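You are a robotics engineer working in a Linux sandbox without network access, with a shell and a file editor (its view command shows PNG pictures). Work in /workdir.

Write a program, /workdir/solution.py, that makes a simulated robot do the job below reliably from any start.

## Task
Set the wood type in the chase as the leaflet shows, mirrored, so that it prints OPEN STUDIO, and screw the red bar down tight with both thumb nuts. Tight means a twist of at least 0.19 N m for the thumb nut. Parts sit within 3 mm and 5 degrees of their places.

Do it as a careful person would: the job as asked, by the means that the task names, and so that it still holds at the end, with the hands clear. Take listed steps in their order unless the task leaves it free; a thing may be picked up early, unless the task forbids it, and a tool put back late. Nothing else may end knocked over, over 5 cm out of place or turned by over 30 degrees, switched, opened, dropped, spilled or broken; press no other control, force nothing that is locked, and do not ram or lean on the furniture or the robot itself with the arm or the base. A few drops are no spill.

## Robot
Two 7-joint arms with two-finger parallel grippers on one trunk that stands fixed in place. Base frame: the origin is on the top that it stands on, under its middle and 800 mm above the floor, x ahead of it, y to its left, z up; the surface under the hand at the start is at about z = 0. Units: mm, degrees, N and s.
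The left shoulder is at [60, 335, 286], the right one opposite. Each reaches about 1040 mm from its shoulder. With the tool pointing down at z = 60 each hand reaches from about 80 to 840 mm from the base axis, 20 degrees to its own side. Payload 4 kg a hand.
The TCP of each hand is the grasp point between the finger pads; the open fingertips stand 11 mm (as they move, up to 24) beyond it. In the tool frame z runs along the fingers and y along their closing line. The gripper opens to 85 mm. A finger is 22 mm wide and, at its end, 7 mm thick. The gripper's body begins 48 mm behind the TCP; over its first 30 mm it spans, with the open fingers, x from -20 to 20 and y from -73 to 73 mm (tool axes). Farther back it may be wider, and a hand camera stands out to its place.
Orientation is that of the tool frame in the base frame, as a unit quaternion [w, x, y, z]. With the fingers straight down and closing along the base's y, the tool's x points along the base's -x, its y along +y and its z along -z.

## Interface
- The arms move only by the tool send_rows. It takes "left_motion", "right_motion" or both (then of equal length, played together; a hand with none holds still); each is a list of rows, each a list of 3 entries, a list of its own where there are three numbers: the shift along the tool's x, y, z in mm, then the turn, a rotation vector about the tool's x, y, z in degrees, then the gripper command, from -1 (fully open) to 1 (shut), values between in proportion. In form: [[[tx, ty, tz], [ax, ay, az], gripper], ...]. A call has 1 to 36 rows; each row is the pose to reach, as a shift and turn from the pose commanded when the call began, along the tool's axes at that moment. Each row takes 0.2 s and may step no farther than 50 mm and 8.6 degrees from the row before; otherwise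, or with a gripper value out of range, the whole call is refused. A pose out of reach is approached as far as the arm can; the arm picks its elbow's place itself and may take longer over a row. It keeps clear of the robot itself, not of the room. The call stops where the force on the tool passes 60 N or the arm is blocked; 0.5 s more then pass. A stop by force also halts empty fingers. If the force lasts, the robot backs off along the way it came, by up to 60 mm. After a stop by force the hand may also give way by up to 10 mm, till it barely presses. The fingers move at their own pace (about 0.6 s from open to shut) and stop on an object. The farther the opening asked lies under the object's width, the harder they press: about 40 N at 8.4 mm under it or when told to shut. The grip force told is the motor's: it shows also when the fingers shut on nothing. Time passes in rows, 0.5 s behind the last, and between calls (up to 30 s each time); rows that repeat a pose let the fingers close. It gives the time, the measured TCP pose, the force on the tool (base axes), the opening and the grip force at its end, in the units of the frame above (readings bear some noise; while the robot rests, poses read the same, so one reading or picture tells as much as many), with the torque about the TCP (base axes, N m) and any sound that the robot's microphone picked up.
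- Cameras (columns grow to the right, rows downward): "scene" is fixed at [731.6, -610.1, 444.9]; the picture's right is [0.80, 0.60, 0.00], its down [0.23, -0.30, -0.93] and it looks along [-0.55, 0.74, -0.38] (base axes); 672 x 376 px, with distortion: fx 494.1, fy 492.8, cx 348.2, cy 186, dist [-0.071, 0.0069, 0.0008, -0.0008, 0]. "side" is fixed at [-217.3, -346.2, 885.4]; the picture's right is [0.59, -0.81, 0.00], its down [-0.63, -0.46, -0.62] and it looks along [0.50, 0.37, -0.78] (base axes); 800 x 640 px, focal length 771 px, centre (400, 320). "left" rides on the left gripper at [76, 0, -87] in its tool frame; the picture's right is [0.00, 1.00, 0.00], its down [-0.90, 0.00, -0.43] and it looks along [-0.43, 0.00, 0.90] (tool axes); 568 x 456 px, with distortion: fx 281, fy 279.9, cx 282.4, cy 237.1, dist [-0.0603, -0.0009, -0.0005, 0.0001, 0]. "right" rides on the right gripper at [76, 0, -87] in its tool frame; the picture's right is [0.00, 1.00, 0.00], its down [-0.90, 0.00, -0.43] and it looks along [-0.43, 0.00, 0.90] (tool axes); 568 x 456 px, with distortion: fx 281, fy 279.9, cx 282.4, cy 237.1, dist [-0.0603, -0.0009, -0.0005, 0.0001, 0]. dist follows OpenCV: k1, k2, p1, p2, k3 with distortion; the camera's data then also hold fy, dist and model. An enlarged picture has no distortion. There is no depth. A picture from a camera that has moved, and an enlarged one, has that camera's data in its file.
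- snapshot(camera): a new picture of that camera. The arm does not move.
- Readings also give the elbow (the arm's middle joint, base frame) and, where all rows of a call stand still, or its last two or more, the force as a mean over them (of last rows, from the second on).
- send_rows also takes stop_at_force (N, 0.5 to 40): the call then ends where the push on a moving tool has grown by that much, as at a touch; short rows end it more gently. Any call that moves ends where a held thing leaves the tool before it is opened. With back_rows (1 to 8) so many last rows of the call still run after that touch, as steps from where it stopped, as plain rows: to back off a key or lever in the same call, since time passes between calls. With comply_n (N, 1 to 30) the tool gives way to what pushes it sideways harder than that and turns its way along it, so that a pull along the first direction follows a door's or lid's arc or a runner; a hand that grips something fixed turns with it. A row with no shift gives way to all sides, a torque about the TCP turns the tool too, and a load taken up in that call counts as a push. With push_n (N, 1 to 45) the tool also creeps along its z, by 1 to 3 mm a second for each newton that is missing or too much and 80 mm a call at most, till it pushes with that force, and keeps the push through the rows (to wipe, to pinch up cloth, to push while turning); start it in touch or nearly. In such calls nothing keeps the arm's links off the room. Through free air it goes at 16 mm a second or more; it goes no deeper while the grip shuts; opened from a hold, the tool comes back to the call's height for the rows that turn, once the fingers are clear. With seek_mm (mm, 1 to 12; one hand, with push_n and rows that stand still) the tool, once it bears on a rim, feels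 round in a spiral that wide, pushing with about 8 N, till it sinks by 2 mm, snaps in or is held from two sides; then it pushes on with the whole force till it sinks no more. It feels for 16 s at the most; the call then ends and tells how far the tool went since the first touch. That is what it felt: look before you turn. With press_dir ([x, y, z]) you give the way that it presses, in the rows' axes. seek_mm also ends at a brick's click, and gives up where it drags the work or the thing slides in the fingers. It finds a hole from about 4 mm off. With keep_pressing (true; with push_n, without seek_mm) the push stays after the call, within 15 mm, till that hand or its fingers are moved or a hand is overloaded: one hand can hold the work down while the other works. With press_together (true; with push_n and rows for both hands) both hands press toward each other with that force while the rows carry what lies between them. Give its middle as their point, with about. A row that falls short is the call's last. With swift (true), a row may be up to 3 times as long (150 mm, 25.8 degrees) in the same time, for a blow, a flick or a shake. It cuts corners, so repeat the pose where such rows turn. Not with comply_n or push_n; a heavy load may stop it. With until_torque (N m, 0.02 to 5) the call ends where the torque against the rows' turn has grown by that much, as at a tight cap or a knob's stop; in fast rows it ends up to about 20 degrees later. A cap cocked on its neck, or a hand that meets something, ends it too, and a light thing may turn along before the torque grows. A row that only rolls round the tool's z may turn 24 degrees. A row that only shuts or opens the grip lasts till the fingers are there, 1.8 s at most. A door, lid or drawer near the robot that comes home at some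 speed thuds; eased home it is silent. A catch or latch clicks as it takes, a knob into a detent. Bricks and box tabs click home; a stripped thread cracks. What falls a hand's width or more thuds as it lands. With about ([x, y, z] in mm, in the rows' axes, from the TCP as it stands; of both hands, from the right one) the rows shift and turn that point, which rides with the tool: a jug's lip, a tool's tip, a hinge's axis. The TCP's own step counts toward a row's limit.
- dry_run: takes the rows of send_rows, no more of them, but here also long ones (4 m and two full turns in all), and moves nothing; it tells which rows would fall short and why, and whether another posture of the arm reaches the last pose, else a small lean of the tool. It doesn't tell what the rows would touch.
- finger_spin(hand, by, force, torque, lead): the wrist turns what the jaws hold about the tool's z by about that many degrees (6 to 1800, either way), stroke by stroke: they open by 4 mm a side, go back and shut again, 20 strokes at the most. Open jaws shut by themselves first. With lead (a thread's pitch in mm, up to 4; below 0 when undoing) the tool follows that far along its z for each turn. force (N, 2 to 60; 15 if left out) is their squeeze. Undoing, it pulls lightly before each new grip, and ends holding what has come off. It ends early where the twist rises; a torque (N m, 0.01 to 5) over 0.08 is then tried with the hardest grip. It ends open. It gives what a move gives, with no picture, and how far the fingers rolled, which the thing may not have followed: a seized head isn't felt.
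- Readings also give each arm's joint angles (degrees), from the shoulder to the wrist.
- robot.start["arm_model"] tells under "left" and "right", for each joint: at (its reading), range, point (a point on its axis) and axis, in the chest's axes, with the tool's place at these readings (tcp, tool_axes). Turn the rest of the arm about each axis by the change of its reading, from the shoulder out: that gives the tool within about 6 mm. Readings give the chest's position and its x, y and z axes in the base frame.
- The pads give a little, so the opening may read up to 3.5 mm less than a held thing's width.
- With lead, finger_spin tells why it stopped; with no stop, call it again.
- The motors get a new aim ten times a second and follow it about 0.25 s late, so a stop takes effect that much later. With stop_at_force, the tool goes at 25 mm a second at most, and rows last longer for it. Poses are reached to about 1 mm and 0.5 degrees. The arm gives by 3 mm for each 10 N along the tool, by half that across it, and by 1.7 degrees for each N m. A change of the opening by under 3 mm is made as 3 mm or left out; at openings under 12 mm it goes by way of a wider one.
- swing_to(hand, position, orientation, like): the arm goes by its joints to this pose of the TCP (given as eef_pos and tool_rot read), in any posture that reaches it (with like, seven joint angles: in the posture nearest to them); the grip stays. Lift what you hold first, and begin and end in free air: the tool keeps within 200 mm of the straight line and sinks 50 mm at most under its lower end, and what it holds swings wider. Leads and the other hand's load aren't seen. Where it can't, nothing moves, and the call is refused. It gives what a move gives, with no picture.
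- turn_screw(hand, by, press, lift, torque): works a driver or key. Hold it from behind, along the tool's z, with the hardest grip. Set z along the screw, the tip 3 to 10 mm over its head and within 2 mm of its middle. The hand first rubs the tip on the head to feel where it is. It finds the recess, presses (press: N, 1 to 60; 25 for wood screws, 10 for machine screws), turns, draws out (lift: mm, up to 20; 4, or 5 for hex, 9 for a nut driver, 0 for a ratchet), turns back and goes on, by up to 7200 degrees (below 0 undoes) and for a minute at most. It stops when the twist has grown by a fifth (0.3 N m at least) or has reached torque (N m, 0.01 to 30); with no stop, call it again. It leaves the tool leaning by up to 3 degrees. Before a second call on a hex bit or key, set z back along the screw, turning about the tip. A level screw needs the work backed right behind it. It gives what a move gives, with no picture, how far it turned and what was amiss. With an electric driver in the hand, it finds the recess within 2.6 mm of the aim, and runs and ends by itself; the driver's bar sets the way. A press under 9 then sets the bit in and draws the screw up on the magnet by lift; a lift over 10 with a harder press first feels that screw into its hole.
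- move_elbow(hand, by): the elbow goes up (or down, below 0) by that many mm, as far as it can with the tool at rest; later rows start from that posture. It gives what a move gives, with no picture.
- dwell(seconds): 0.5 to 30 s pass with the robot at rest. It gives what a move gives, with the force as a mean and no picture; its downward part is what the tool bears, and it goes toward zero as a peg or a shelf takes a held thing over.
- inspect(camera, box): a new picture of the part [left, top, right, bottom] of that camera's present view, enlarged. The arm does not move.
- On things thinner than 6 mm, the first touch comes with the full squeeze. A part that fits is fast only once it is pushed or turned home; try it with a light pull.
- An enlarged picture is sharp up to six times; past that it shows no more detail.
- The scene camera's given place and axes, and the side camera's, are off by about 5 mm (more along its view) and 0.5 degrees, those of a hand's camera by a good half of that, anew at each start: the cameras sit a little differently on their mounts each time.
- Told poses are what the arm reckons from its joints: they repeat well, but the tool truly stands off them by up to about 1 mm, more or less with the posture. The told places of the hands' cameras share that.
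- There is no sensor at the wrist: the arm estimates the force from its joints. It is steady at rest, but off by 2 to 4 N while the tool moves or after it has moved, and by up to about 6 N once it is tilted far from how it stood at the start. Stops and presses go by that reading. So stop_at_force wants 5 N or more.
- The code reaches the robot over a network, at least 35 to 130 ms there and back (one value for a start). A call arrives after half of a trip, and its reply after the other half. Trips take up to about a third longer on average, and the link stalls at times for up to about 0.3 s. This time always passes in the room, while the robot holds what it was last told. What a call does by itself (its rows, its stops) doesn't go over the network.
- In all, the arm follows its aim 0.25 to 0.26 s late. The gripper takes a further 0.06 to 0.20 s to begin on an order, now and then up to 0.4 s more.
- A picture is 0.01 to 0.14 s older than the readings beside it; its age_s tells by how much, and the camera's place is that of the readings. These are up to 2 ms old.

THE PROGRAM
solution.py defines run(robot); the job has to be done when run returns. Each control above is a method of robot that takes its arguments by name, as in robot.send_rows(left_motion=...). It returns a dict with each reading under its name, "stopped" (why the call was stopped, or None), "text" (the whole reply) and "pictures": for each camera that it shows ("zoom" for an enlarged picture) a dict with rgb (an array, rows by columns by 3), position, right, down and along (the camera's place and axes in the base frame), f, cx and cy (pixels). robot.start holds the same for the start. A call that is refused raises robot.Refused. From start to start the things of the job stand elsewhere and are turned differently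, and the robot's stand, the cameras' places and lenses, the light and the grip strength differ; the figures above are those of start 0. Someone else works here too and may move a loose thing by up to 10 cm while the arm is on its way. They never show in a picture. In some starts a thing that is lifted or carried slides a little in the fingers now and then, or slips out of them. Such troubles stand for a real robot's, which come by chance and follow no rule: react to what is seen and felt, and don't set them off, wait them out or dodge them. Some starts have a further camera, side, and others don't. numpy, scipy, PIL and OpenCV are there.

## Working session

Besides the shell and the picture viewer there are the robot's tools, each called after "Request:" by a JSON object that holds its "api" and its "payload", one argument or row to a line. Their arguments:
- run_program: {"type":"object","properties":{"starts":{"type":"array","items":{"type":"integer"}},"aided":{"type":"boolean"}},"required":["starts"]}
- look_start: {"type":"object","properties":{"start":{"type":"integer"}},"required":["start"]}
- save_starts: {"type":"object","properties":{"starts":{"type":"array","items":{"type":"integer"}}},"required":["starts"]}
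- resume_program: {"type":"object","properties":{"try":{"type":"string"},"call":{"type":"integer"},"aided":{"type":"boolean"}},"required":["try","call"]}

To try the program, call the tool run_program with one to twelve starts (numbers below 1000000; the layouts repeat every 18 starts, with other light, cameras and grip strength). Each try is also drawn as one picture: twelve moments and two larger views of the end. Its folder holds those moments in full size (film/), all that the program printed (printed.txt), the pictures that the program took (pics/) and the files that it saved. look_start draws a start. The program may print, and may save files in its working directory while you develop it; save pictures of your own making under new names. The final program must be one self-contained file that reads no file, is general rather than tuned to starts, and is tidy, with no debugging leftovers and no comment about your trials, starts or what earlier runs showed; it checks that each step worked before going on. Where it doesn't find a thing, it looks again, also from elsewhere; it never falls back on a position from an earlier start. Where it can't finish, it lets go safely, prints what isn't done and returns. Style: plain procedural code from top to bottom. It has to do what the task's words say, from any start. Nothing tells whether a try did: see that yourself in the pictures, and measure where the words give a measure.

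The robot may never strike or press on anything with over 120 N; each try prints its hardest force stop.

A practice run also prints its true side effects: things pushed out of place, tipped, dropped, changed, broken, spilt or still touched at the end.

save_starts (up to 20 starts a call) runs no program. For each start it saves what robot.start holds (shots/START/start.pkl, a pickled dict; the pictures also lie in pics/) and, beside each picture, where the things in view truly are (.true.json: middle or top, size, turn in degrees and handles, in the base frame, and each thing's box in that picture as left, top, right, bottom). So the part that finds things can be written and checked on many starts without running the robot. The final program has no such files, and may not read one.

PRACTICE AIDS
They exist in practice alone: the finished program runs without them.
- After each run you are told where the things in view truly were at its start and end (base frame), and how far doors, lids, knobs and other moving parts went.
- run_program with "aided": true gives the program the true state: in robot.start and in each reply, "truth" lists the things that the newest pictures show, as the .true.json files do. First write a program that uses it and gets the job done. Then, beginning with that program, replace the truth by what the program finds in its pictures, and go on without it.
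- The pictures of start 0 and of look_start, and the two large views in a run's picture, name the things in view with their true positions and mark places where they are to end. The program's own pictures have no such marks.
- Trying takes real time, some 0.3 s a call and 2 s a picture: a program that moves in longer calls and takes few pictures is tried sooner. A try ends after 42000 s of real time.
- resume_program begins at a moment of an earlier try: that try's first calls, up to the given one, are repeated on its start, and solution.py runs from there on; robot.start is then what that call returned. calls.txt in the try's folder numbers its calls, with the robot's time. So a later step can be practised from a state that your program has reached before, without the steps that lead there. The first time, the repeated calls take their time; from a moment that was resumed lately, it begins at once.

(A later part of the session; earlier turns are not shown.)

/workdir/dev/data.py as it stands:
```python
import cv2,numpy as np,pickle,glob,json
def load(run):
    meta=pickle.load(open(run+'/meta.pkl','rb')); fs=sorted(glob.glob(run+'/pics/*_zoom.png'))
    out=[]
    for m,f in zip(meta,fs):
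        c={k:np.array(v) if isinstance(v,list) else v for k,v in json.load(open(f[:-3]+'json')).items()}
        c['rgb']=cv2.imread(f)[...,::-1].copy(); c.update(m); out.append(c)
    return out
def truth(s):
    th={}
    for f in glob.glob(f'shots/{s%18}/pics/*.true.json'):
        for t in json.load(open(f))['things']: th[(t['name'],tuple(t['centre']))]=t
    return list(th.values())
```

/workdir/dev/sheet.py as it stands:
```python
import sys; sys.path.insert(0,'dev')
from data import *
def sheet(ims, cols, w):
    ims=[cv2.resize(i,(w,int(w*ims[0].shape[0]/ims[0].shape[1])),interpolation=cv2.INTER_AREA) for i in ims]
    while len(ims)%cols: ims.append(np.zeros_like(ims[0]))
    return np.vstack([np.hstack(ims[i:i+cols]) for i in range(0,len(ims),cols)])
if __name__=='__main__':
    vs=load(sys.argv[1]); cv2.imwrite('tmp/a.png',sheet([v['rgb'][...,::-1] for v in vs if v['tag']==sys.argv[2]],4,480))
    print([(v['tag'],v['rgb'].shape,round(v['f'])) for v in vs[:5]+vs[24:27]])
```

Request:
{"api": "run_program", "payload": {
  "starts": [70,71,73,75,96,130]
}}

```text
start 70: the program ran to its end; ended at 1670 s after 883 calls; force stops 0; side effects: none; picture: runs/040_start70/film.png
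truly, at the start (base frame, mm): blank spacer middle [265.0, -284.0, 17.0], turned -60.0 degrees; letter o block middle [197.0, 210.0, 21.0], turned -90.0 degrees; letter p block middle [281.0, -146.0, 21.0], turned -90.0 degrees; letter e block middle [165.0, 156.0, 21.0], turned 117.0 degrees; letter n block middle [365.0, -210.0, 21.0], turned -90.0 degrees; blank spacer middle [193.0, -317.0, 15.0], turned -8.0 degrees; letter s block middle [239.0, -388.0, 12.0], turned -125.0 degrees; letter t block middle [281.0, 210.0, 21.0], turned -90.0 degrees; letter u block middle [398.0, -148.0, 21.0], turned -114.0 degrees; letter d block middle [46.0, -161.0, 12.0], turned 49.0 degrees; letter i block middle [281.0, 146.0, 21.0], turned -90.0 degrees; letter o block middle [247.0, 286.0, 21.0], turned 121.0 degrees; spacing strip middle [385.0, 0.0, 17.0], turned -90.0 degrees; red foot bar middle [367.0, 212.0, 14.0], turned -90.0 degrees; thumb nut middle [408.0, 367.0, 7.0], turned -175.0 degrees; thumb nut middle [379.0, -305.0, 16.0], turned 60.0 degrees
truly, at the end (base frame, mm): blank spacer middle [303.0, -74.0, 20.0], turned -90.0 degrees; letter o block middle [303.0, -46.0, 24.0], turned -90.0 degrees; letter p block middle [302.0, -13.0, 24.0], turned -90.0 degrees; letter e block middle [302.0, 17.0, 24.0], turned -90.0 degrees; letter n block middle [302.0, 46.0, 24.0], turned -90.0 degrees; blank spacer middle [302.0, 74.0, 20.0], turned 90.0 degrees; letter s block middle [247.0, -71.0, 24.0], turned -90.0 degrees; letter t block middle [247.0, -42.0, 24.0], turned -90.0 degrees; letter u block middle [246.0, -13.0, 24.0], turned -90.0 degrees; letter d block middle [247.0, 21.0, 24.0], turned -90.0 degrees; letter i block middle [247.0, 44.0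, 24.0], turned -90.0 degrees; letter o block middle [247.0, 67.0, 24.0], turned 90.0 degrees; spacing strip middle [275.0, 0.0, 20.0], turned -90.0 degrees; red foot bar middle [201.0, -1.0, 16.0], turned -90.0 degrees; thumb nut middle [190.0, 43.0, 27.0], turned 179.0 degrees; thumb nut middle [191.0, -45.0, 27.0], turned 62.0 degrees
The type is set and both nuts are tight.

start 71: the program ran to its end; ended at 1973 s after 1074 calls; force stops 0; side effects: none; picture: runs/040_start71/film.png
truly, at the start (base frame, mm): blank spacer middle [342.0, -192.0, 17.0], turned -119.0 degrees; letter o block middle [172.0, 300.0, 21.0], turned 27.0 degrees; letter p block middle [305.0, -74.0, 21.0], turned -170.0 degrees; letter e block middle [197.0, 246.0, 21.0], turned -90.0 degrees; letter n block middle [406.0, -198.0, 21.0], turned -154.0 degrees; blank spacer middle [225.0, -206.0, 17.0], turned -134.0 degrees; letter s block middle [130.0, -84.0, 12.0], turned 97.0 degrees; letter t block middle [301.0, 424.0, 17.0], turned 180.0 degrees; letter u block middle [197.0, -30.0, 21.0], turned -101.0 degrees; letter d block middle [53.0, -103.0, 12.0], turned 7.0 degrees; letter i block middle [290.0, 306.0, 21.0], turned 147.0 degrees; letter o block middle [157.0, 383.0, 21.0], turned 11.0 degrees; spacing strip middle [385.0, 100.0, 17.0], turned -90.0 degrees; red foot bar middle [367.0, 312.0, 14.0], turned -90.0 degrees; thumb nut middle [275.0, 240.0, 16.0], turned 66.0 degrees; thumb nut middle [423.0, -43.0, 11.0], turned -94.0 degrees
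truly, at the end (base frame, mm): blank spacer middle [301.0, 26.0, 20.0], turned -90.0 degrees; letter o block middle [301.0, 55.0, 24.0], turned 90.0 degrees; letter p block middle [301.0, 88.0, 24.0], turned -90.0 degrees; letter e block middle [302.0, 117.0, 24.0], turned -90.0 degrees; letter n block middle [302.0, 146.0, 24.0], turned -90.0 degrees; blank spacer middle [302.0, 174.0, 20.0], turned -90.0 degrees; letter s block middle [246.0, 30.0, 24.0], turned 89.0 degrees; letter t block middle [246.0, 58.0, 24.0], turned -91.0 degrees; letter u block middle [246.0, 89.0, 24.0], turned -90.0 degrees; letter d block middle [246.0, 122.0, 24.0], turned -90.0 degrees; letter i block middle [247.0, 144.0, 24.0], turned -90.0 degrees; letter o block middle [247.0, 168.0, 24.0], turned 90.0 degrees; spacing strip middle [274.0, 100.0, 20.0], turned -90.0 degrees; red foot bar middle [200.0, 101.0, 16.0], turned -90.0 degrees; thumb nut middle [190.0, 56.0, 27.0], turned 47.0 degrees; thumb nut middle [190.0, 144.0, 27.0], turned -109.0 degrees
The type is set and both nuts are tight.

start 73: the program ran to its end; ended at 2280 s after 1330 calls; force stops 0; side effects: none; picture: runs/040_start73/film.png
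truly, at the start (base frame, mm): blank spacer middle [281.0, -110.0, 17.0], turned -90.0 degrees; letter o block middle [197.0, 310.0, 21.0], turned -90.0 degrees; letter p block middle [281.0, -46.0, 21.0], turned -90.0 degrees; letter e block middle [217.0, 251.0, 21.0], turned 124.0 degrees; letter n block middle [391.0, -193.0, 21.0], turned 89.0 degrees; blank spacer middle [189.0, -229.0, 13.0], turned 160.0 degrees; letter s block middle [246.0, -300.0, 12.0], turned 5.0 degrees; letter t block middle [384.0, 463.0, 12.0], turned -7.0 degrees; letter u block middle [367.0, -97.0, 21.0], turned -27.0 degrees; letter d block middle [77.0, -69.0, 12.0], turned -72.0 degrees; letter i block middle [281.0, 246.0, 21.0], turned -90.0 degrees; letter o block middle [221.0, 404.0, 21.0], turned 101.0 degrees; spacing strip middle [385.0, 100.0, 17.0], turned -90.0 degrees; red foot bar middle [367.0, 312.0, 14.0], turned -90.0 degrees; thumb nut middle [274.0, 455.0, 7.0], turned -176.0 degrees; thumb nut middle [356.0, -28.0, 16.0], turned -176.0 degrees
truly, at the end (base frame, mm): blank spacer middle [303.0, 26.0, 20.0], turned -89.0 degrees; letter o block middle [303.0, 54.0, 24.0], turned -89.0 degrees; letter p block middle [302.0, 87.0, 24.0], turned -89.0 degrees; letter e block middle [302.0, 116.0, 24.0], turned -89.0 degrees; letter n block middle [302.0, 146.0, 24.0], turned 91.0 degrees; blank spacer middle [301.0, 174.0, 20.0], turned 91.0 degrees; letter s block middle [247.0, 29.0, 24.0], turned 91.0 degrees; letter t block middle [248.0, 58.0, 24.0], turned -89.0 degrees; letter u block middle [247.0, 88.0, 24.0], turned -89.0 degrees; letter d block middle [247.0, 121.0, 24.0], turned -89.0 degrees; letter i block middle [247.0, 143.0, 24.0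], turned -89.0 degrees; letter o block middle [246.0, 167.0, 24.0], turned 91.0 degrees; spacing strip middle [275.0, 100.0, 20.0], turned -89.0 degrees; red foot bar middle [202.0, 99.0, 16.0], turned -90.0 degrees; thumb nut middle [190.0, 143.0, 27.0], turned -167.0 degrees; thumb nut middle [191.0, 55.0, 27.0], turned 177.0 degrees
The type is set and both nuts are tight.

start 75: the program ran to its end; ended at 1732 s after 908 calls; force stops 0; side effects: none; picture: runs/040_start75/film.png
truly, at the start (base frame, mm): blank spacer middle [281.0, -110.0, 17.0], turned -90.0 degrees; letter o block middle [197.0, 310.0, 21.0], turned -90.0 degrees; letter p block middle [281.0, -46.0, 21.0], turned -90.0 degrees; letter e block middle [150.0, 253.0, 20.0], turned 117.0 degrees; letter n block middle [308.0, -174.0, 21.0], turned -16.0 degrees; blank spacer middle [26.0, -204.0, 8.0], turned -172.0 degrees; letter s block middle [218.0, -117.0, 21.0], turned 100.0 degrees; letter t block middle [280.0, 500.0, 12.0], turned -84.0 degrees; letter u block middle [400.0, -66.0, 21.0], turned -87.0 degrees; letter d block middle [241.0, -228.0, 17.0], turned -135.0 degrees; letter i block middle [276.0, 323.0, 21.0], turned -150.0 degrees; letter o block middle [218.0, 407.0, 21.0], turned 109.0 degrees; spacing strip middle [385.0, 100.0, 17.0], turned -90.0 degrees; red foot bar middle [367.0, 312.0, 14.0], turned -90.0 degrees; thumb nut middle [287.0, 408.0, 16.0], turned -176.0 degrees; thumb nut middle [364.0, -161.0, 16.0], turned 46.0 degrees
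truly, at the end (base frame, mm): blank spacer middle [302.0, 28.0, 20.0], turned -91.0 degrees; letter o block middle [302.0, 56.0, 24.0], turned -91.0 degrees; letter p block middle [303.0, 89.0, 24.0], turned -91.0 degrees; letter e block middle [303.0, 118.0, 24.0], turned -91.0 degrees; letter n block middle [303.0, 148.0, 24.0], turned 89.0 degrees; blank spacer middle [304.0, 175.0, 20.0], turned -91.0 degrees; letter s block middle [247.0, 32.0, 24.0], turned 89.0 degrees; letter t block middle [247.0, 61.0, 24.0], turned -91.0 degrees; letter u block middle [247.0, 92.0, 24.0], turned -92.0 degrees; letter d block middle [247.0, 124.0, 24.0], turned -90.0 degrees; letter i block middle [247.0, 146.0, 24.0], turned 90.0 degrees; letter o block middle [247.0, 170.0, 24.0], turned 89.0 degrees; spacing strip middle [275.0, 102.0, 20.0], turned -91.0 degrees; red foot bar middle [202.0, 103.0, 16.0], turned -90.0 degrees; thumb nut middle [191.0, 146.0, 27.0], turned 147.0 degrees; thumb nut middle [191.0, 58.0, 27.0], turned 32.0 degrees
The type is set and both nuts are tight.

start 96: the program ran to its end; ended at 1732 s after 916 calls; force stops 0; side effects: none; picture: runs/040_start96/film.png
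truly, at the start (base frame, mm): blank spacer middle [475.0, -179.0, 14.0], turned -114.0 degrees; letter o block middle [265.0, 262.0, 21.0], turned -69.0 degrees; letter p block middle [348.0, -107.0, 21.0], turned -146.0 degrees; letter e block middle [283.0, 184.0, 21.0], turned 178.0 degrees; letter n block middle [415.0, -160.0, 21.0], turned -90.0 degrees; blank spacer middle [250.0, -277.0, 12.0], turned -66.0 degrees; letter s block middle [190.0, -167.0, 17.0], turned -64.0 degrees; letter t block middle [350.0, 239.0, 21.0], turned -118.0 degrees; letter u block middle [398.0, -222.0, 21.0], turned -60.0 degrees; letter d block middle [262.0, -157.0, 21.0], turned 19.0 degrees; letter i block middle [331.0, 196.0, 21.0], turned -90.0 degrees; letter o block middle [247.0, 324.0, 21.0], turned -90.0 degrees; spacing strip middle [435.0, 50.0, 17.0], turned -90.0 degrees; red foot bar middle [417.0, 262.0, 14.0], turned -90.0 degrees; thumb nut middle [331.0, 324.0, 16.0], turned -90.0 degrees; thumb nut middle [399.0, -75.0, 16.0], turned 83.0 degrees
truly, at the end (base frame, mm): blank spacer middle [352.0, 124.0, 20.0], turned -90.0 degrees; letter o block middle [352.0, 4.0, 24.0], turned -90.0 degrees; letter p block middle [352.0, 38.0, 24.0], turned -90.0 degrees; letter e block middle [352.0, 67.0, 24.0], turned -90.0 degrees; letter n block middle [352.0, 97.0, 24.0], turned -90.0 degrees; blank spacer middle [352.0, -24.0, 20.0], turned -90.0 degrees; letter s block middle [297.0, -20.0, 24.0], turned -90.0 degrees; letter t block middle [297.0, 8.0, 24.0], turned -90.0 degrees; letter u block middle [297.0, 38.0, 24.0], turned -90.0 degrees; letter d block middle [297.0, 71.0, 24.0], turned -90.0 degrees; letter i block middle [296.0, 94.0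, 24.0], turned 90.0 degrees; letter o block middle [297.0, 118.0, 24.0], turned -90.0 degrees; spacing strip middle [324.0, 50.0, 20.0], turned -90.0 degrees; red foot bar middle [251.0, 50.0, 16.0], turned -89.0 degrees; thumb nut middle [240.0, 94.0, 27.0], turned -92.0 degrees; thumb nut middle [240.0, 6.0, 27.0], turned 81.0 degrees
The type is set and both nuts are tight.

start 130: the program ran to its end; ended at 1805 s after 1235 calls; force stops 0; side effects: none; picture: runs/040_start130/film.png
truly, at the start (base frame, mm): blank spacer middle [350.0, -251.0, 17.0], turned -89.0 degrees; letter o block middle [209.0, 150.0, 21.0], turned 44.0 degrees; letter p block middle [411.0, -212.0, 21.0], turned -153.0 degrees; letter e block middle [305.0, 224.0, 21.0], turned -94.0 degrees; letter n block middle [475.0, -288.0, 18.0], turned 4.0 degrees; blank spacer middle [194.0, -344.0, 14.0], turned 131.0 degrees; letter s block middle [298.0, -427.0, 12.0], turned -153.0 degrees; letter t block middle [490.0, 213.0, 14.0], turned -9.0 degrees; letter u block middle [407.0, -321.0, 21.0], turned -112.0 degrees; letter d block middle [201.0, -210.0, 20.0], turned -69.0 degrees; letter i block middle [321.0, 179.0, 21.0], turned 89.0 degrees; letter o block middle [215.0, 239.0, 21.0], turned 11.0 degrees; spacing strip middle [435.0, -50.0, 17.0], turned -90.0 degrees; red foot bar middle [417.0, 162.0, 14.0], turned -90.0 degrees; thumb nut middle [320.0, 336.0, 7.0], turned -145.0 degrees; thumb nut middle [333.0, -312.0, 16.0], turned 138.0 degrees
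truly, at the end (base frame, mm): blank spacer middle [352.0, -124.0, 20.0], turned -90.0 degrees; letter o block middle [352.0, -95.0, 24.0], turned 90.0 degrees; letter p block middle [352.0, -62.0, 24.0], turned -90.0 degrees; letter e block middle [352.0, -33.0, 24.0], turned -90.0 degrees; letter n block middle [352.0, -3.0, 24.0], turned 90.0 degrees; blank spacer middle [352.0, 24.0, 20.0], turned 90.0 degrees; letter s block middle [297.0, -120.0, 24.0], turned -90.0 degrees; letter t block middle [490.0, 213.0, 14.0], turned -9.0 degrees; letter u block middle [407.0, -321.0, 21.0], turned -112.0 degrees; letter d block middle [145.0, -146.0, 12.0], turned -82.0 degrees; letter i block middle [321.0, 179.0, 21.0], turned 89.0 degrees; letter o block middle [215.0, 239.0, 21.0], turned 11.0 degrees; spacing strip middle [325.0, -50.0, 20.0], turned -90.0 degrees; red foot bar middle [417.0, 162.0, 14.0], turned -90.0 degrees; thumb nut middle [320.0, 336.0, 7.0], turned -145.0 degrees; thumb nut middle [333.0, -312.0, 16.0], turned 138.0 degrees
Not done: T, O, I, D, U, bar, nut, nut
```

```bash
cd /workdir; ls runs/040_start130 runs/040_start130/pics | head -20; ls runs/040_start130/pics | wc -l; cat dev/mkmeta.py; cat src/60_parts.py
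```

```text
runs/040_start130:
calls.txt
film
film.png
pics
printed.txt
solution.py

runs/040_start130/pics:
000_left.json
000_left.png
000_right.json
000_right.png
000_scene.json
000_scene.png
000_side.json
000_side.png
009_zoom.json
009_zoom.png
010_zoom.json
1242
"""mkmeta.py RUN: rebuilds meta.pkl (hand, tool, mounts, chase, room, first parts) for a run of the clean build"""
exec(open('/workdir/dev/lib.py').read())
run=sys.argv[1]; s=int(run.split('start')[1]); own=pickle.load(open('/workdir/shots/%d/start.pkl'%s,'rb'))
fs=sorted(glob.glob(run+'/pics/*_zoom.png'),key=lambda f:int(f.split('/')[-1].split('_')[0]))
class R: start=own
job=dict(robot=R,reading=own,slots=make_slots(),chase=None,board=None,room=np.zeros((0,3)),leaflet=np.zeros((0,3)),eyes=[],held=None,clues=[],false=[],failed=[],mounts={h:np.eye(4) for h in HANDS},opening={h:OPEN for h in HANDS})
job['parts']=[dict(kind=sl['kind'],pose=None,sure=False,seen=False,place=None,faced=[],misses=0) for sl in job['slots']]
job['lenses']={h:inverse(tool_pose(job,h))@camera_pose(own['pictures'][h]) for h in HANDS}
J=[{k:np.array(v) if isinstance(v,list) else v for k,v in json.load(open(f[:-3]+'json')).items()} for f in fs]
F={h:own['pictures'][h]['f'] for h in HANDS}; print(F,sorted({j['f'] for j in J[:48]}))
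meta=[]; hand='left'
for i,p in enumerate(J):
    T=camera_pose(p); miss={h:abs((568*F[h]/p['f']+.5)%1-.5) for h in HANDS}
    if abs(miss['left']-miss['right'])>.12 and min(miss.values())<.08: hand=min(HANDS,key=miss.get)
    hand='left' if i<24 or int(sys.argv[3])<=i<int(sys.argv[2]) else 'right'
    wide=p['f']<max(F.values())*1.05 and p['position'][2]>400
    meta.append(dict(hand=hand,tool=T@inverse(job['lenses'][hand]),opening=OPEN,tag='wide' if wide else 'tile' if p['position'][2]>400 else 'close',q={h:joint_angles(job,h) for h in HANDS},held=None))
def view(i):
    p=dict(J[i]); p['rgb']=cv2.imread(fs[i])[...,::-1].copy(); v=make_view(p,meta[i]['hand'],meta[i]['tool'],OPEN)
    for y in (-335,335): v['solids'].append((frame(p=(60,y,286)),-np.r_[42,42,286],np.full(3,42)))
    return v
n=int(sys.argv[2]) if len(sys.argv)>2 else 56
views=[view(i) for i in range(48)]; close=[view(i) for i in range(48,n)]
VERBOSE[0]=True
job['chase']=job['board']=find_chase(job,by_hand(views)); job['room']=standing_points(job,views[::4])
L=find_landmarks(job,by_hand(views))
for h in HANDS: calibrate(job,h,views+close,L)
L=find_landmarks(job,[views+close],[p for _,p in L])
for h in HANDS: calibrate(job,h,views+close,L)
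job['chase']=job['board']=find_chase(job,[views+close],[job['chase']]); print(show(job['chase']))
job['eyes']=[camera(job,v)[:3,3] for v in views[::4]]; find_leaflet(job); VERBOSE[0]=False; find_parts(job,views,work_cells()); clear_room(job)
for i,m in enumerate(meta): m.update(parts=job['parts'],chase=job['chase'],board=job['board'],mounts=job['mounts'],room=job['room'] if i==0 else None,leaflet=job['leaflet'] if i==0 else None,eyes=job['eyes'])
pickle.dump(meta,open(run+'/meta.pkl','wb'))


# ---------------------------------------------------------------- keeping track of the parts

def sides(kind):
    """The ways in which a kind of part can lie, as options for identify."""
    faces = {"spacer": (0, 1, 3), "strip": (0, 3), "bar": (0,), "nut": (0, 3, 5)}.get(kind, range(6))
    return [(kind, FACES[k]) for k in faces]


def outline(kind, pose):
    return apply(pose, MARKS[kind][:, :3])


def long_axis(part):
    """The direction of a long part's length; zero for the others."""
    return part["pose"][:3, 0] * (part["kind"] in LONG)


def screens(job, but):
    """The solids that may hide a part, shrunk so that they don't hide what touches them."""
    return [(T, low + 0.6, high - 0.6) for T, low, high in solids(job, but)]


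def taken(job, points, margin, but=None):
    """Whether any of the points lies within a margin of the chase or a known part."""
    return any(box_distance(apply(inverse(T), points), low, high).min() < margin for T, low, high in solids(job, but))


def over_chase(job, pose, margin=0):
    return (np.abs(apply(inverse(job["chase"]), pose[:3, 3])[:2]) < np.array(SIZES["chase"][:2]) / 2 + margin).all()


def stud_under(job, kind, pose):
    """The top of the stud that goes through this part, if it is a nut that sits on one; or None."""
    local = apply(inverse(job["chase"]), pose[:3, 3])
    stud = STUDS[norm(STUDS[:, :2] - local[:2], axis=1).argmin()]
    if kind == "nut" and norm(stud[:2] - local[:2]) < 4 and local[2] < stud[2] + 8 and abs(pose[2, 2]) > 0.87:
        return apply(job["chase"], stud)
    return None


def on_stud(job, kind, pose):
    """Whether this is a nut that sits on one of the studs, the right way up."""
    return stud_under(job, kind, pose) is not None and pose[2, 2] > 0


def plausible(job, kind, pose, but=None):
    """Whether a part can rest like this: on the ground or on another thing, and inside of nothing."""
    points = outline(kind, pose)
    height = (points[:, 2] - ground(job, points)).min()
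    core = apply(pose, [10 * X * (kind == "nut")])
    return height > -4 and (height < 4 or taken(job, points, 2, but)) and not taken(job, core, 3, but)


def flat_side(kind, R):
    """The nearest orientation in which a part lies flat on one of its sides."""
    side = R[2] * (np.abs(R[2]) == np.abs(R[2]).max())
    if kind == "nut":
        side = R[2] * (Z if abs(R[2, 2]) > 0.7 else X + Y)
    return Rotation.align_vectors([Z], [R @ side])[0].as_matrix() @ R


def levelled(job, views, part, pose):
    """The pose fitted again as lying flat, if it all but does, or if there is nothing that it could lean on."""
    kind, others = part["kind"], screens(job, part)
    if kind not in FACED and pose[2, 2] < 0:
        pose = pose @ frame(turn(Y, 180))
    flat, stud = flat_side(kind, pose[:3, :3]), stud_under(job, kind, pose)
    if stud is not None:
        return refine(job, views, MARKS[kind], frame(flat, (*stud[:2], pose[2, 3])), others, FLAT)
    level, points = lying(kind, flat, pose[:2, 3], [0], ground(job, pose[None, :3, 3]))[0], outline(kind, pose)
    slight = np.abs(outline(kind, level) - points).max() < 5 and apart(level, pose)[1] < (4 if kind in WIDTHS else 10)
    alone = np.ptp(ground(job, points + 0.15 * (points - pose[:3, 3]))) == 0 and not taken(job, points, 3, part)
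    level = refine(job, views, MARKS[kind], level, others, LEVEL, (1.5, 1.2, 0.8, 0.6))
    loss = likeness(job, views, kind, pose, others) - likeness(job, views, kind, level, others)
    return level if slight or alone and loss < 0.1 else pose


def lose(part):
    """Notes that a part's pose isn't known any more, and its last place if it was ever seen well."""
    part.update(place=part["pose"][:3, 3] if part["seen"] else None, pose=None, sure=False)


def refute(job, part):
    job["false"].append((part["kind"], part["pose"]))
    lose(part)


def refuted(job, kind, pose):
    """How often a kind of part was looked for about here, in vain."""
    return sum(kind == name and apart(pose, other)[0] < max(SIZES[kind]) / 2 for name, other in job["false"])


def vacant(job, pose):
    """Whether a place is worth searching: no known thing lies there, and the leaflet's pictures don't hang over it."""
    offsets = job["leaflet"] - pose[:3, 3]
    covered = (norm(offsets[:, :2], axis=1) < 4) & (offsets[:, 2] > 10)
    return not covered.any() and not taken(job, pose[None, :3, 3], 2)


def known_parts(job):
    return [part for part in job["parts"] if part["pose"] is not None]


def lost_kinds(job):
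    return sorted({part["kind"] for part in job["parts"] if part["pose"] is None})


def find_parts(job, views, cells):
    """Looks in the cells for the parts whose places aren't known: first for those that lie face up, then for all.

    The next best fits are kept as clues, since other things may look more like a part than it does itself in glare.
    """
    clues, more = [], min(len(job["false"]), 10)
    for least in (0.7, 0.6):
        letters = [(kind, FACES[0]) for kind in lost_kinds(job) if kind in WIDTHS and kind != "I"]
        searches = [(option, [option], 7) for kind in lost_kinds(job) for option in sides(kind)]
        if least > 0.6:
            searches = [((kind, FACES[0]), [(kind, FACES[0])], 8 + 14 * (kind == "spacer"))
                        for kind in lost_kinds(job) if kind not in dict(letters)]
            searches += [(("U", FACES[0]), letters, len(letters) + 14)] * bool(letters)
        found = []
        for (kind, face), options, count in searches:
            tried = []
            for guess in spots(job, views, kind, face, cells):
                if len(tried) < count + more and vacant(job, guess) and all(apart(guess, T)[0] > 14 for T in tried):
                    tried.append(guess)
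                    found += identify(job, views, options, guess, screens(job, None), leaning=True)
        for score, kind, pose in sorted(found, key=lambda entry: -entry[0]):
            part = next((part for part in job["parts"] if part["kind"] == kind and part["pose"] is None), None)
            if part is not None and score > (0.8 if refuted(job, kind, pose) else least + DOUBT.get(kind, 0)):
                pose = levelled(job, views_of(job, views, pose[:3, 3], 25, 5), part, pose)
                if plausible(job, kind, pose):
                    part.update(pose=pose, sure=False, seen=score > 0.8)
                    note("   found", kind, score, pose[:3, 3], round(slope(pose[:3, 2])))
            elif score > 0.58 + DOUBT.get(kind, 0):
                clues.append((kind, pose))
    job["clues"] = clues + job["clues"]


def look_down(job, point, radius, length):
    """Two close views of a ball round a point, from stands 100 mm apart. There are none if neither hand gets there.

    The stands lie across a long part's length, or else they couldn't tell how high its edges are.
    """
    divide = 0.15 * sum(tool_pose(job, hand)[1, 3] for hand in HANDS)
    hands = sorted(HANDS, key=lambda hand: SIDE[hand] * (divide - point[1]))
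    balls = {hand: obstacles(job, hand) for hand in hands}
    for lean, hand, yaw in product(sorted(grid(40, 20), key=norm), hands, (0, 45, -45, 90, -90, 135, -135, 180)):
        now = tool_pose(job, hand)
        over = frame(turn(lean, 1) @ turn(Z, heading(now @ frame(DOWN)) + yaw) @ DOWN, point)
        stands = sorted((over @ shift(-55, y, -95) for y in (-50, 50)), key=lambda T: apart(T, now)[0])
        if abs(over[:3, 1] @ length) < 0.75 and all(within_reach(job, hand, balls[hand], T, OPEN, 20) for T in stands):
            use(job, hand)
            views = [close_up(job, hand, point, radius) for T in stands if go(job, hand, T, OPEN)]
            if len(views) == 2:
                return views
    return []


def contents(job):
    return [part for part in known_parts(job) if over_chase(job, part["pose"])]


def move_chase(job, pose):
    """Notes a new pose for the chase, and takes what lies in it along."""
    for part in contents(job):
        part["pose"] = pose @ inverse(job["chase"]) @ part["pose"]
    job["chase"] = pose


def follow_chase(job, views):
    """Fits the chase and its contents anew, since the arms' readings stray a little with the posture.

    The error in height is taken out of the views instead.
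    """
    to_chase = inverse(job["chase"])
    marks = np.vstack([MARKS["chase"]] + [moved_marks(MARKS[part["kind"]][:100], to_chase @ part["pose"])
                                          for part in contents(job) if part["sure"]])
    seen = refit(job, views, marks, job["chase"], screens(job, None), (0.3, 0.3, 0.5, 100, 100, 1))
    move_chase(job, frame(turn(Z, heading(seen)), (*seen[:2, 3], FLOOR)))
    for view in views:
        view["told"] = shift(z=FLOOR - seen[2, 3]) @ view["told"]
    note("   chase", show(to_chase @ seen)[[0, 1, 2, 5]])


def in_sight(job, views, part):
    """The views that show a good share of a part."""
    marks = MARKS[part["kind"]]
    return [view for view in views_of(job, views, part["pose"][:3, 3], 22, 4)
            if len(shown_marks(job, view, marks, part["pose"], screens(job, part))) > 0.2 * len(marks)]


def fit_again(job, views, part, stiffness):
    """A known part's score and pose in new views. It counts as shifted only if that matches clearly better."""
    marks, others = MARKS[part["kind"]], screens(job, part)
    poses = [refine(job, views, marks, part["pose"], others, stiffness, (1.5, 1, 0.7, 0.5)),
             refit(job, views, marks, part["pose"], others, stiffness)]
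    scores = [likeness(job, views, part["kind"], pose, others) - doubt for pose, doubt in zip(poses, (0, 0.04))]
    if max(scores) < 0.77 or max(apart(poses[np.argmax(scores)], part["pose"])) > 2: note("   recheck", part["kind"], len(views), np.array(scores), show(inverse(part["pose"]) @ poses[np.argmax(scores)]))
    return max(scores), poses[np.argmax(scores)]


def recheck(job, views, part):
    """Fits a part anew if two views show its place, and notes whether it is there. Tells if it is plainly gone.

    For a part that was sure to be in the chase, a fair match is enough to stay so.
    """
    seeing = in_sight(job, views, part)
    if len(seeing) < 2:
        return False
    score, pose = fit_again(job, seeing, part, (0.3,) * 6)
    if score > 0.77 and plausible(job, part["kind"], pose, part):
        part.update(pose=levelled(job, seeing, part, pose), sure=True, seen=True)
    elif score < 0.6 or not over_chase(job, pose) or apart(pose, part["pose"])[0] > 2:
        part["sure"] = False
    return score < 0.4


def view_radius(kind):
    return 110 if kind in LONG else 70


def recognise(job, views, part):
    """Tells whether the views show this very part about where it is thought to be, and notes its pose.

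    A part that was seen before gets the benefit of the doubt at the pose where it is expected. If the views show
    another letter there, the two were mixed up, and change places in the list.
    """
    kind, others = part["kind"], screens(job, part)
    loose = [other for other in job["parts"] if other["pose"] is None or not over_chase(job, other["pose"])]
    rivals = {other["kind"]: other for other in loose if kind in WIDTHS and other["kind"] in WIDTHS.keys() - {kind}}
    fits = identify(job, views, sides(kind) + list(product(rivals, FACES[:1])), part["pose"], others, leaning=True)
    if fits and fits[0][0] < 0.8:
        fits += identify(job, views, sides(kind), fits[0][2], others, leaning=True)
    score, expected = fit_again(job, views, part, (0.3,) * 6)
    fits.append((score + 0.04 * part["seen"], kind, expected))
    score, name, pose = max(fits, key=lambda fit: fit[0] * plausible(job, *fit[1:], part))
    note("   recognise", kind, "as", name, score, fits[-1][0], show(inverse(part["pose"]) @ pose), round(slope(pose[:3, 2])))
    unexpected = not part["seen"] or pose is not expected
    doubt = FORME_DOUBT * (not part["seen"]) if over_chase(job, pose) else DOUBT.get(kind, 0) * unexpected
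    if score < 0.68 + doubt or not plausible(job, name, pose, part):
        refute(job, part)
    elif name != kind:
        part.update(pose=rivals[name]["pose"], sure=False, seen=False)
        rivals[name].update(pose=pose, sure=False, seen=True)
    else:
        part.update(pose=levelled(job, views, part, pose), sure=True, seen=True)
    return part["sure"]


def examine(job, part):
    """Goes and looks closely at a part. Tells whether it is there."""
    in_chase = over_chase(job, part["pose"])
    height = max(outline(part["kind"], part["pose"])[:, 2].max() - 25, part["pose"][2, 3])
    views = look_down(job, np.r_[part["pose"][:2, 3], height], view_radius(part["kind"]) + 20 * in_chase, long_axis(part))
    part["sure"] = False
    if not views:
        if not part["seen"]:
            refute(job, part)
        return False
    if in_chase:
        follow_chase(job, views)
    for other in known_parts(job):
        if recheck(job, views, other) and other is not part and not over_chase(job, other["pose"]):
            lose(other)
    return in_chase and part["sure"] or recognise(job, views, part)


def clear_room(job):
    """Takes out of the room's points those that belong to a part, or lie on two of the survey's sight lines to one."""
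    points, blocks = job["room"], [(T, low - 8, high + 8) for T, low, high in solids(job)]
    ghosts = sum(hidden(eye + (points - eye) * eye[2] / (eye[2] - points[:, 2:]), eye, blocks)
                 & ~hidden(points, eye, blocks) for eye in job["eyes"])
    gaps = np.min([box_distance(apply(inverse(T), points), low, high) for T, low, high in blocks], axis=0)
    job["room"] = points[(ghosts < 2) & (gaps > 6)]


def search(job, place, reach, offset):
    """Surveys the work place within a reach of a place again, for the lost parts and for whatever has moved."""
    views = survey(job, offset, place, reach + 110)
    chase = find_chase(job, [views], [job["chase"]])
    if chase is None and len(views_of(job, views, job["chase"][:3, 3], 40, 3)) == 3:
        chase = find_chase(job, [views], least=0.75)
    note("   refound", None if chase is None else show(inverse(job["chase"]) @ chase))
    if chase is not None and max(apart(chase, job["chase"])) > 4:
        move_chase(job, chase)
    for part in known_parts(job):
        if not over_chase(job, part["pose"]) and recheck(job, views, part):
            lose(part)
    cells = np.array([cell for cell in work_cells() if norm(cell[:2] - place[:2]) < reach + 40])
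    raised = [cell + (0, 0, z) for cell in cells if over_chase(job, frame(p=cell), 50) for z in (12, 27)]
    find_parts(job, views, [*cells, *raised])
```

Request:
{"api": "save_starts", "payload": {
  "starts": [130]
}}

```text
shots/130: start.pkl, pics/000_scene.true.json, pics/000_right.true.json, pics/000_left.true.json, pics/000_side.true.json
```

View /workdir/runs/040_start130/film.png

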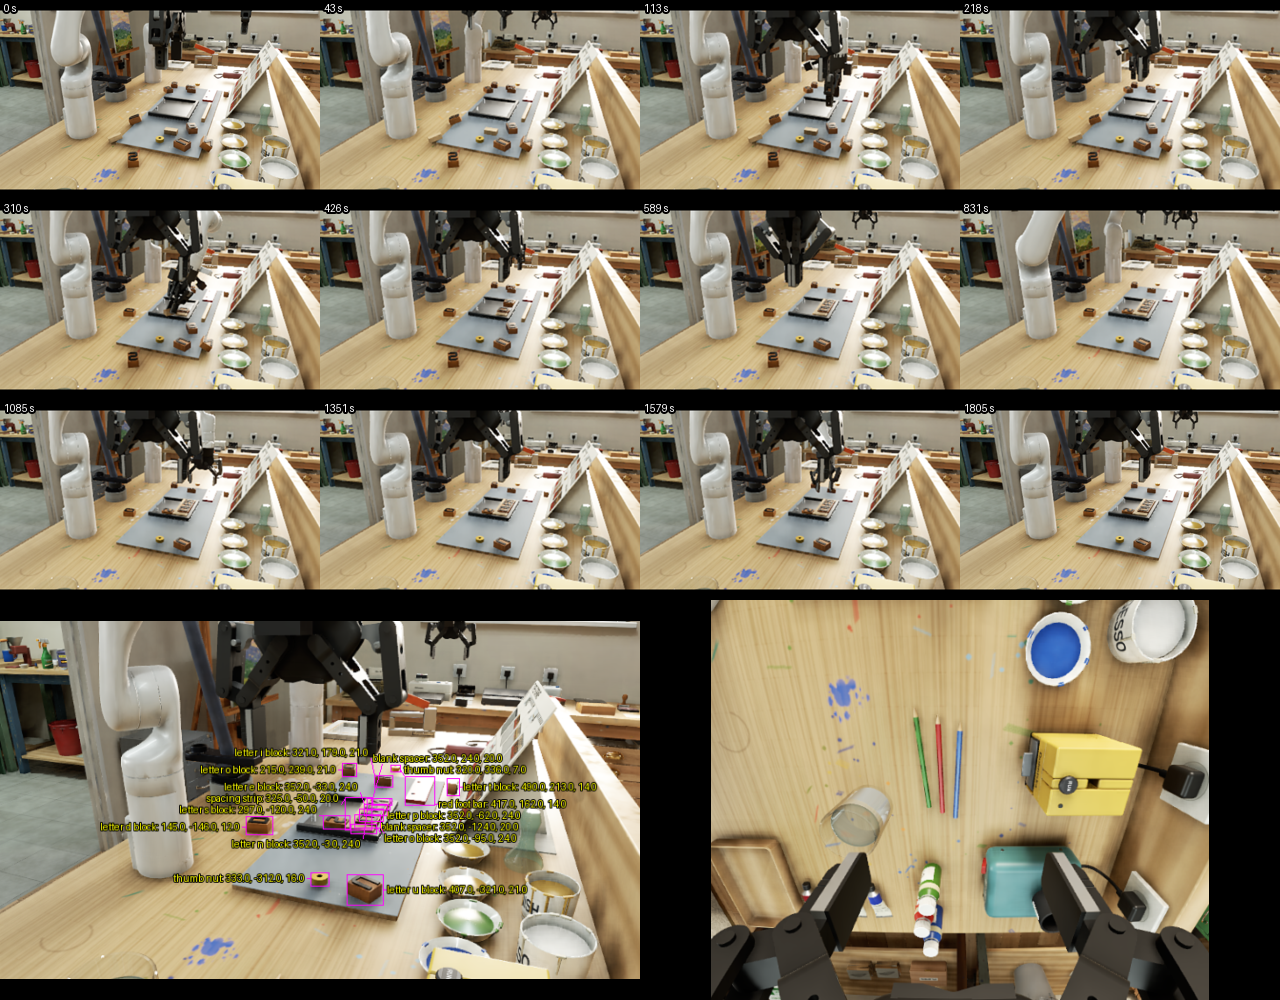

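```bash
cd /workdir && cat dev/lib.py | head -120; cat dev/strip.py; python3 - <<'E'
import glob,json,numpy as np
fs=sorted(glob.glob('runs/040_start130/pics/*_zoom.json'),key=lambda f:int(f.split('/')[-1].split('_')[0]))
prev=None; out=[]
for i,f in enumerate(fs):
    j=json.load(open(f)); p=np.array(j['position']); a=np.array(j['along'])
    d=np.array(j['right'])*(284-j['cx'])/j['f']+np.array(j['down'])*(228-j['cy'])/j['f']+a
    q=p+d*(15-p[2])/d[2]
    if p[2]>400:
        if prev!='s': out.append('\n[%d survey]'%i)
        prev='s'
    else:
        prev='c'; out.append('%d(%d,%d)'%(i,q[0],q[1]))
print(' '.join(out)[:9000])
E
```

```text
import glob,sys,time,pickle,json
sys.path.insert(0,'/workdir/dev')
for _f in sorted(glob.glob('/workdir/src/*.py')): exec(compile(open(_f).read(),_f,'exec'))
np.set_printoptions(precision=2,suppress=True,linewidth=200)
from data import load,truth
from sheet import sheet
RUNS={int(r.split('start')[1]):r for r in glob.glob('/workdir/runs/01[012]_start*')}
def kind_of(name):
    if name.startswith('letter'): return name.split()[1].upper()
    return name.split()[-1]
_MARKS=MARKS
def offline(s):
    job=dict(marks=_MARKS,mounts={h:np.eye(4) for h in HANDS})
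    views=[]
    for p in load(RUNS[s]):
        v=make_view(p,p['hand'],p['tool'],p['opening']); v['rgb']=p['rgb']; v['tag']=p['tag']; v['q']=p['q']; v['tool']=p['tool']; views.append(v)
    return job,views
def true_chase(s):
    c=[t for t in truth(s) if 'strip' in t['name']][0]['centre']; return shift(c[0]-63-68.5,c[1],12)
def true_pose(t): return frame(turn(Z,t['yaw']),t['centre'])
def overlay(job,v,things,k=1,solids=[]):
    im=cv2.resize(v['rgb'][...,::-1],None,fx=k,fy=k,interpolation=cv2.INTER_CUBIC)
    for kind,pose in things:
        m=shown_marks(job,v,job['marks'][kind],pose,solids); m=m[m[:,15]==0]
        for p in pixels(v,apply(inverse(camera(job,v))@pose,m[:,:3])): cv2.circle(im,tuple((((p+.5)*k-.5)*16).astype(int)),12,(0,255,0),-1,cv2.LINE_AA,4)
    return im
def crop(job,v,im,P,half,size=300):
    k=im.shape[1]/v['rgb'].shape[1]; c=apply(inverse(camera(job,v)),P); u=(pixels(v,c)+.5)*k; r=half*v['f']/c[2]*k
    return cv2.warpAffine(im,np.array([[2*r/size,0,u[0]-r],[0,2*r/size,u[1]-r]]),(size,size),flags=cv2.INTER_LINEAR|cv2.WARP_INVERSE_MAP)
CELLS=grid(600,64)+(280,20,0); CELLS=CELLS[abs(CELLS[:,0]-280)<270]
VERBOSE=[False]
def note(*a):
    if VERBOSE[0]: print(*[round(float(x),2) if isinstance(x,(float,np.floating)) else x for x in a],flush=True)
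def show(T): return np.r_[T[:3,3],turn_vector(T[:3,:3])]
KINDS=[*LINES[0],*LINES[1],'strip','bar','nut','nut']
def from_run(run,upto=None):
    """job (state at the last picture) and views of a run"""
    data=load(run); last=data[-1 if upto is None else upto]; s=int(run.split('start')[1])
    start=pickle.load(open('/workdir/shots/%d/start.pkl'%(s%18),'rb'))
    class R: pass
    R.start=start
    job=dict(marks=_MARKS,mounts=last['mounts'],chase=last['chase'],parts=[dict(kind=k,pose=None,sure=False) for k in KINDS],false=[],held=None,robot=R,reading=start,room=np.zeros((0,3)))
    views=[]
    for p in data:
        v=make_view(p,p['hand'],p['tool'],p['opening']); v.update({k:p[k] for k in ('rgb','tag','q','tool','parts','held','chase')}); views.append(v)
        for y in (-335,335): v['solids'].append((frame(p=(60,y,286)),-np.r_[42,42,286],np.full(3,42)))
    return job,views,s
def true_parts(s):
    out=[]
    for t in truth(s):
        k=kind_of(t['name']) if 'centre' in t else None
        if k in KINDS: out.append((k,np.array(t['centre']),t['yaw']))
    return out
_META={}
def at(run,idx):
    """job as it was at picture idx[-1], and these views (indices from 0)"""
    if run not in _META: _META[run]=pickle.load(open(run+'/meta.pkl','rb')),sorted(glob.glob(run+'/pics/*_zoom.png'),key=lambda f:int(f.split('/')[-1].split('_')[0]))
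    meta,fs=_META[run]; last=meta[idx[-1]]; s=int(run.split('start')[1])
    start=pickle.load(open('/workdir/shots/%d/start.pkl'%(s%18),'rb'))
    class R: pass
    R.start=start
    job=dict(marks=_MARKS,mounts=last['mounts'],chase=last['chase'],board=last.get('board',last['chase']),parts=[{'seen':True,'faced':[],'misses':0,**p} for p in last['parts']],clues=[],false=[],failed=[],held=last['held'] and dict(last['held']),robot=R,reading=dict(start),room=np.float64(next((m['room'] for m in meta[idx[-1]::-1] if m.get('room') is not None),np.zeros((0,3)))),slots=make_slots(),leaflet=np.float64(next((m['leaflet'] for m in meta[idx[-1]::-1] if m.get('leaflet') is not None),np.zeros((0,3)))))
    q=Rotation.from_matrix(last['tool'][:3,:3]).as_quat(); h=last['hand']
    job['reading'].update({h+'_eef_pos':last['tool'][:3,3],h+'_tool_rot':[q[3],*q[:3]],h+'_finger_gap':last['opening'],**{a+'_joint angles':last['q'][a] for a in HANDS}})
    views=[]
    for i in idx:
        p={k:np.array(v) if isinstance(v,list) else v for k,v in json.load(open(fs[i][:-3]+'json')).items()}; p['rgb']=cv2.imread(fs[i])[...,::-1].copy(); m=meta[i]
        v=make_view(p,m['hand'],m['tool'],m['opening']); v.update(rgb=p['rgb'],tool=m['tool'],tag=m['tag']); views.append(v)
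    return job,views
SURVEYS=[r for r in sorted(glob.glob('/workdir/runs/01[4-9]_start*')+glob.glob('/workdir/runs/02[3-9]_start*')+glob.glob('/workdir/runs/0[3-9]?_start*')) if '025_' not in r and len(glob.glob(r+'/pics/*_zoom.png'))>56 and glob.glob(r+'/meta.pkl')]
def surveyed(run):
    """calibrated job without parts, the first survey's views, and the true parts"""
    at(run,[0]); meta=_META[run][0]; n=next(i for i,m in enumerate(meta) if m['tag']=='close')
    k=next((i for i,m in enumerate(meta) if any(p['pose'] is not None for p in m['parts'])),len(meta)-1)
    job,_=at(run,[k]); _,views=at(run,list(range(n))); del _META[run]
    job['parts']=[dict(kind=k,pose=None,sure=False,place=None,seen=False,faced=[]) for k in KINDS]
    for v in views:
        del v['rgb']
        for y in (-335,335): v['solids'].append((frame(p=(60,y,286)),-np.r_[42,42,286],np.full(3,42)))
    return job,views,true_parts(int(run.split('start')[1])%18)
def topmap(balls,P,half,extra=(),size=520):
    im=np.full((size,size,3),255,np.uint8); k=size/2/half
    uv=lambda p:(int(size/2-(p[1]-P[1])*k),int(size/2-(p[0]-P[0])*k))
    for b in balls[np.argsort(-balls[:,2])]:
        c=cv2.applyColorMap(np.uint8([[np.clip(b[2]*2,0,255)]]),cv2.COLORMAP_JET)[0,0].tolist(); cv2.circle(im,uv(b),2,c,-1)
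    for p in extra: cv2.circle(im,uv(p),1,(0,0,0),-1)
    return im
def at2(run,idx,hand=None):
    """like at, for a rebuilt meta: the hand is the one whose mount suits the chase best"""
    job,views=at(run,idx); job['eyes']=_META[run][0][0].get('eyes',[])
    def sc(h):
        for v in views: v['hand']=h
        return match(job,views,MARKS['chase'],job['chase'])
    h=hand or max(HANDS,key=sc); sc(h); return job,views
def set_upto(job,n):
    for part,slot in list(zip(job['parts'],job['slots']))[:n]: part.update(pose=job['chase']@slot['pose'],sure=True,seen=True); slot['done']=True
# dev/strip.py RUN out i j k ...   (contact sheet of zoom pictures; a-b = range without survey tiles)
import sys,glob,cv2,json,numpy as np
run=sys.argv[1]
fs=sorted(glob.glob('/workdir/runs/%s/pics/*_zoom.png'%run),key=lambda f:int(f.split('/')[-1].split('_')[0]))
ins=[l.split()[0] for l in open('/workdir/runs/%s/calls.txt'%run) if l.split()[3]=='inspect']
idx=[]
for a in sys.argv[3:]:
    if '-' in a:
        lo,hi=map(int,a.split('-')); idx+=[k for k in range(lo,min(hi+1,len(fs))) if json.load(open(fs[k][:-3]+'json'))['position'][2]<400]
    else: idx.append(int(a))
cols=6 if len(idx)>12 else 4 if len(idx)>6 else 3 if len(idx)>4 else 2; w=1500//cols; h=int(w*.8)
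ims=[]
for k in idx:
    im=cv2.resize(cv2.imread(fs[k]),(w,h),interpolation=cv2.INTER_AREA); cv2.putText(im,'#%d c%s'%(k,ins[k] if k<len(ins) else '?'),(3,14),0,.5,(0,255,255),2); ims.append(im)
while len(ims)%cols: ims.append(np.zeros_like(ims[0]))
cv2.imwrite('/workdir/tmp/'+sys.argv[2],np.vstack([np.hstack(ims[i:i+cols]) for i in range(0,len(ims),cols)])); print(len(idx))

[0 survey] 48(413,-215) 49(409,-215) 50(410,-215) 51(411,-214) 52(302,224) 53(301,223) 54(302,219) 55(412,-214) 56(413,-211) 57(407,-212) 58(408,-215) 59(342,-246) 60(357,-246) 61(349,-254) 62(349,-161) 63(366,-128) 64(338,-127) 65(201,141) 66(201,158) 67(211,146) 68(391,-96) 69(358,-82) 70(356,-113) 71(196,-353) 72(185,-344) 73(192,-341) 74(296,-230) 75(321,-196) 76(335,-196) 77(333,-204) 78(349,-16) 79(336,20) 80(366,19) 81(481,-284) 82(467,-284) 83(470,-288) 84(349,-38) 85(336,-7) 86(366,-8) 87(306,214) 88(293,225) 89(304,228) 90(351,2) 91(337,-39) 92(355,-17) 93(402,-208) 94(418,-208) 95(407,-213) 96(348,-100) 97(368,-67) 98(336,-65) 99(423,-78) 100(453,-81) 101(435,-54) 102(308,-87) 103(259,-111) 104(358,-109) 
[105 survey] 133(279,-111) 134(378,-111) 135(292,-422) 136(302,-423) 137(298,-428) 138(335,-121) 139(302,-106) 140(300,-138) 141(564,417) 142(546,417) 143(205,242) 144(221,242) 145(317,327) 146(311,333) 147(478,-284) 148(461,-284) 149(494,208) 150(494,221) 151(408,-612) 152(400,-605) 153(543,486) 154(522,486) 155(290,-414) 156(305,-414) 157(552,468) 158(531,468) 159(550,419) 160(568,418) 
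[161 survey] 209(401,-557) 210(389,-557) 211(328,-42) 212(374,-43) 213(370,-67) 214(329,-69) 215(327,-92) 216(372,-94) 217(277,-126) 218(319,-127) 219(358,-47) 220(304,-47) 221(494,208) 222(494,221) 223(391,-576) 224(406,-576) 225(401,-557) 226(389,-557) 227(550,468) 228(537,468) 229(523,488) 230(540,488) 
[231 survey] 279(398,-607) 280(389,-598) 281(141,-152) 282(151,-152) 283(380,-45) 284(324,-45) 285(331,-27) 286(374,-25) 287(329,-98) 288(377,-99) 289(373,-91) 290(333,-92) 291(358,-134) 292(373,-94) 293(332,-91) 294(359,-91) 295(372,-77) 296(333,-76) 
[297 survey] 333(326,-110) 334(370,-110) 335(383,-62) 336(342,-64) 337(271,-131) 338(312,-132) 339(394,-578) 340(378,-578) 341(330,-69) 342(380,-65) 343(359,-28) 344(312,-28) 345(313,-67) 346(359,-67) 347(478,-284) 348(461,-284) 349(290,-414) 350(305,-414) 
[351 survey] 399(565,446) 400(551,446) 401(330,0) 402(368,2) 403(565,445) 404(550,445) 405(321,-111) 406(373,-113) 407(373,-41) 408(331,-44) 409(495,207) 410(494,221) 411(568,412) 412(558,401) 413(548,464) 414(555,472) 415(398,-578) 416(407,-588) 417(403,-560) 418(393,-551) 
[419 survey] 467(390,-566) 468(405,-566) 
[469 survey] 497(140,-153) 498(151,-152) 499(387,-5) 500(340,-7) 501(145,-144) 502(165,-145) 503(366,2) 504(328,0) 505(328,-90) 506(376,-92) 507(374,-92) 508(327,-92) 509(358,-184) 510(373,-94) 511(327,-90) 512(359,-96) 513(369,-77) 514(325,-74) 
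[515 survey] 551(144,-144) 552(165,-145) 553(373,-36) 554(344,-67) 555(271,-131) 556(312,-131) 557(390,-88) 558(338,-86) 559(312,-29) 560(357,-29) 561(388,-21) 562(342,-23) 563(564,445) 564(550,444) 565(540,425) 566(557,426) 567(321,-111) 568(373,-115) 
[569 survey]
```

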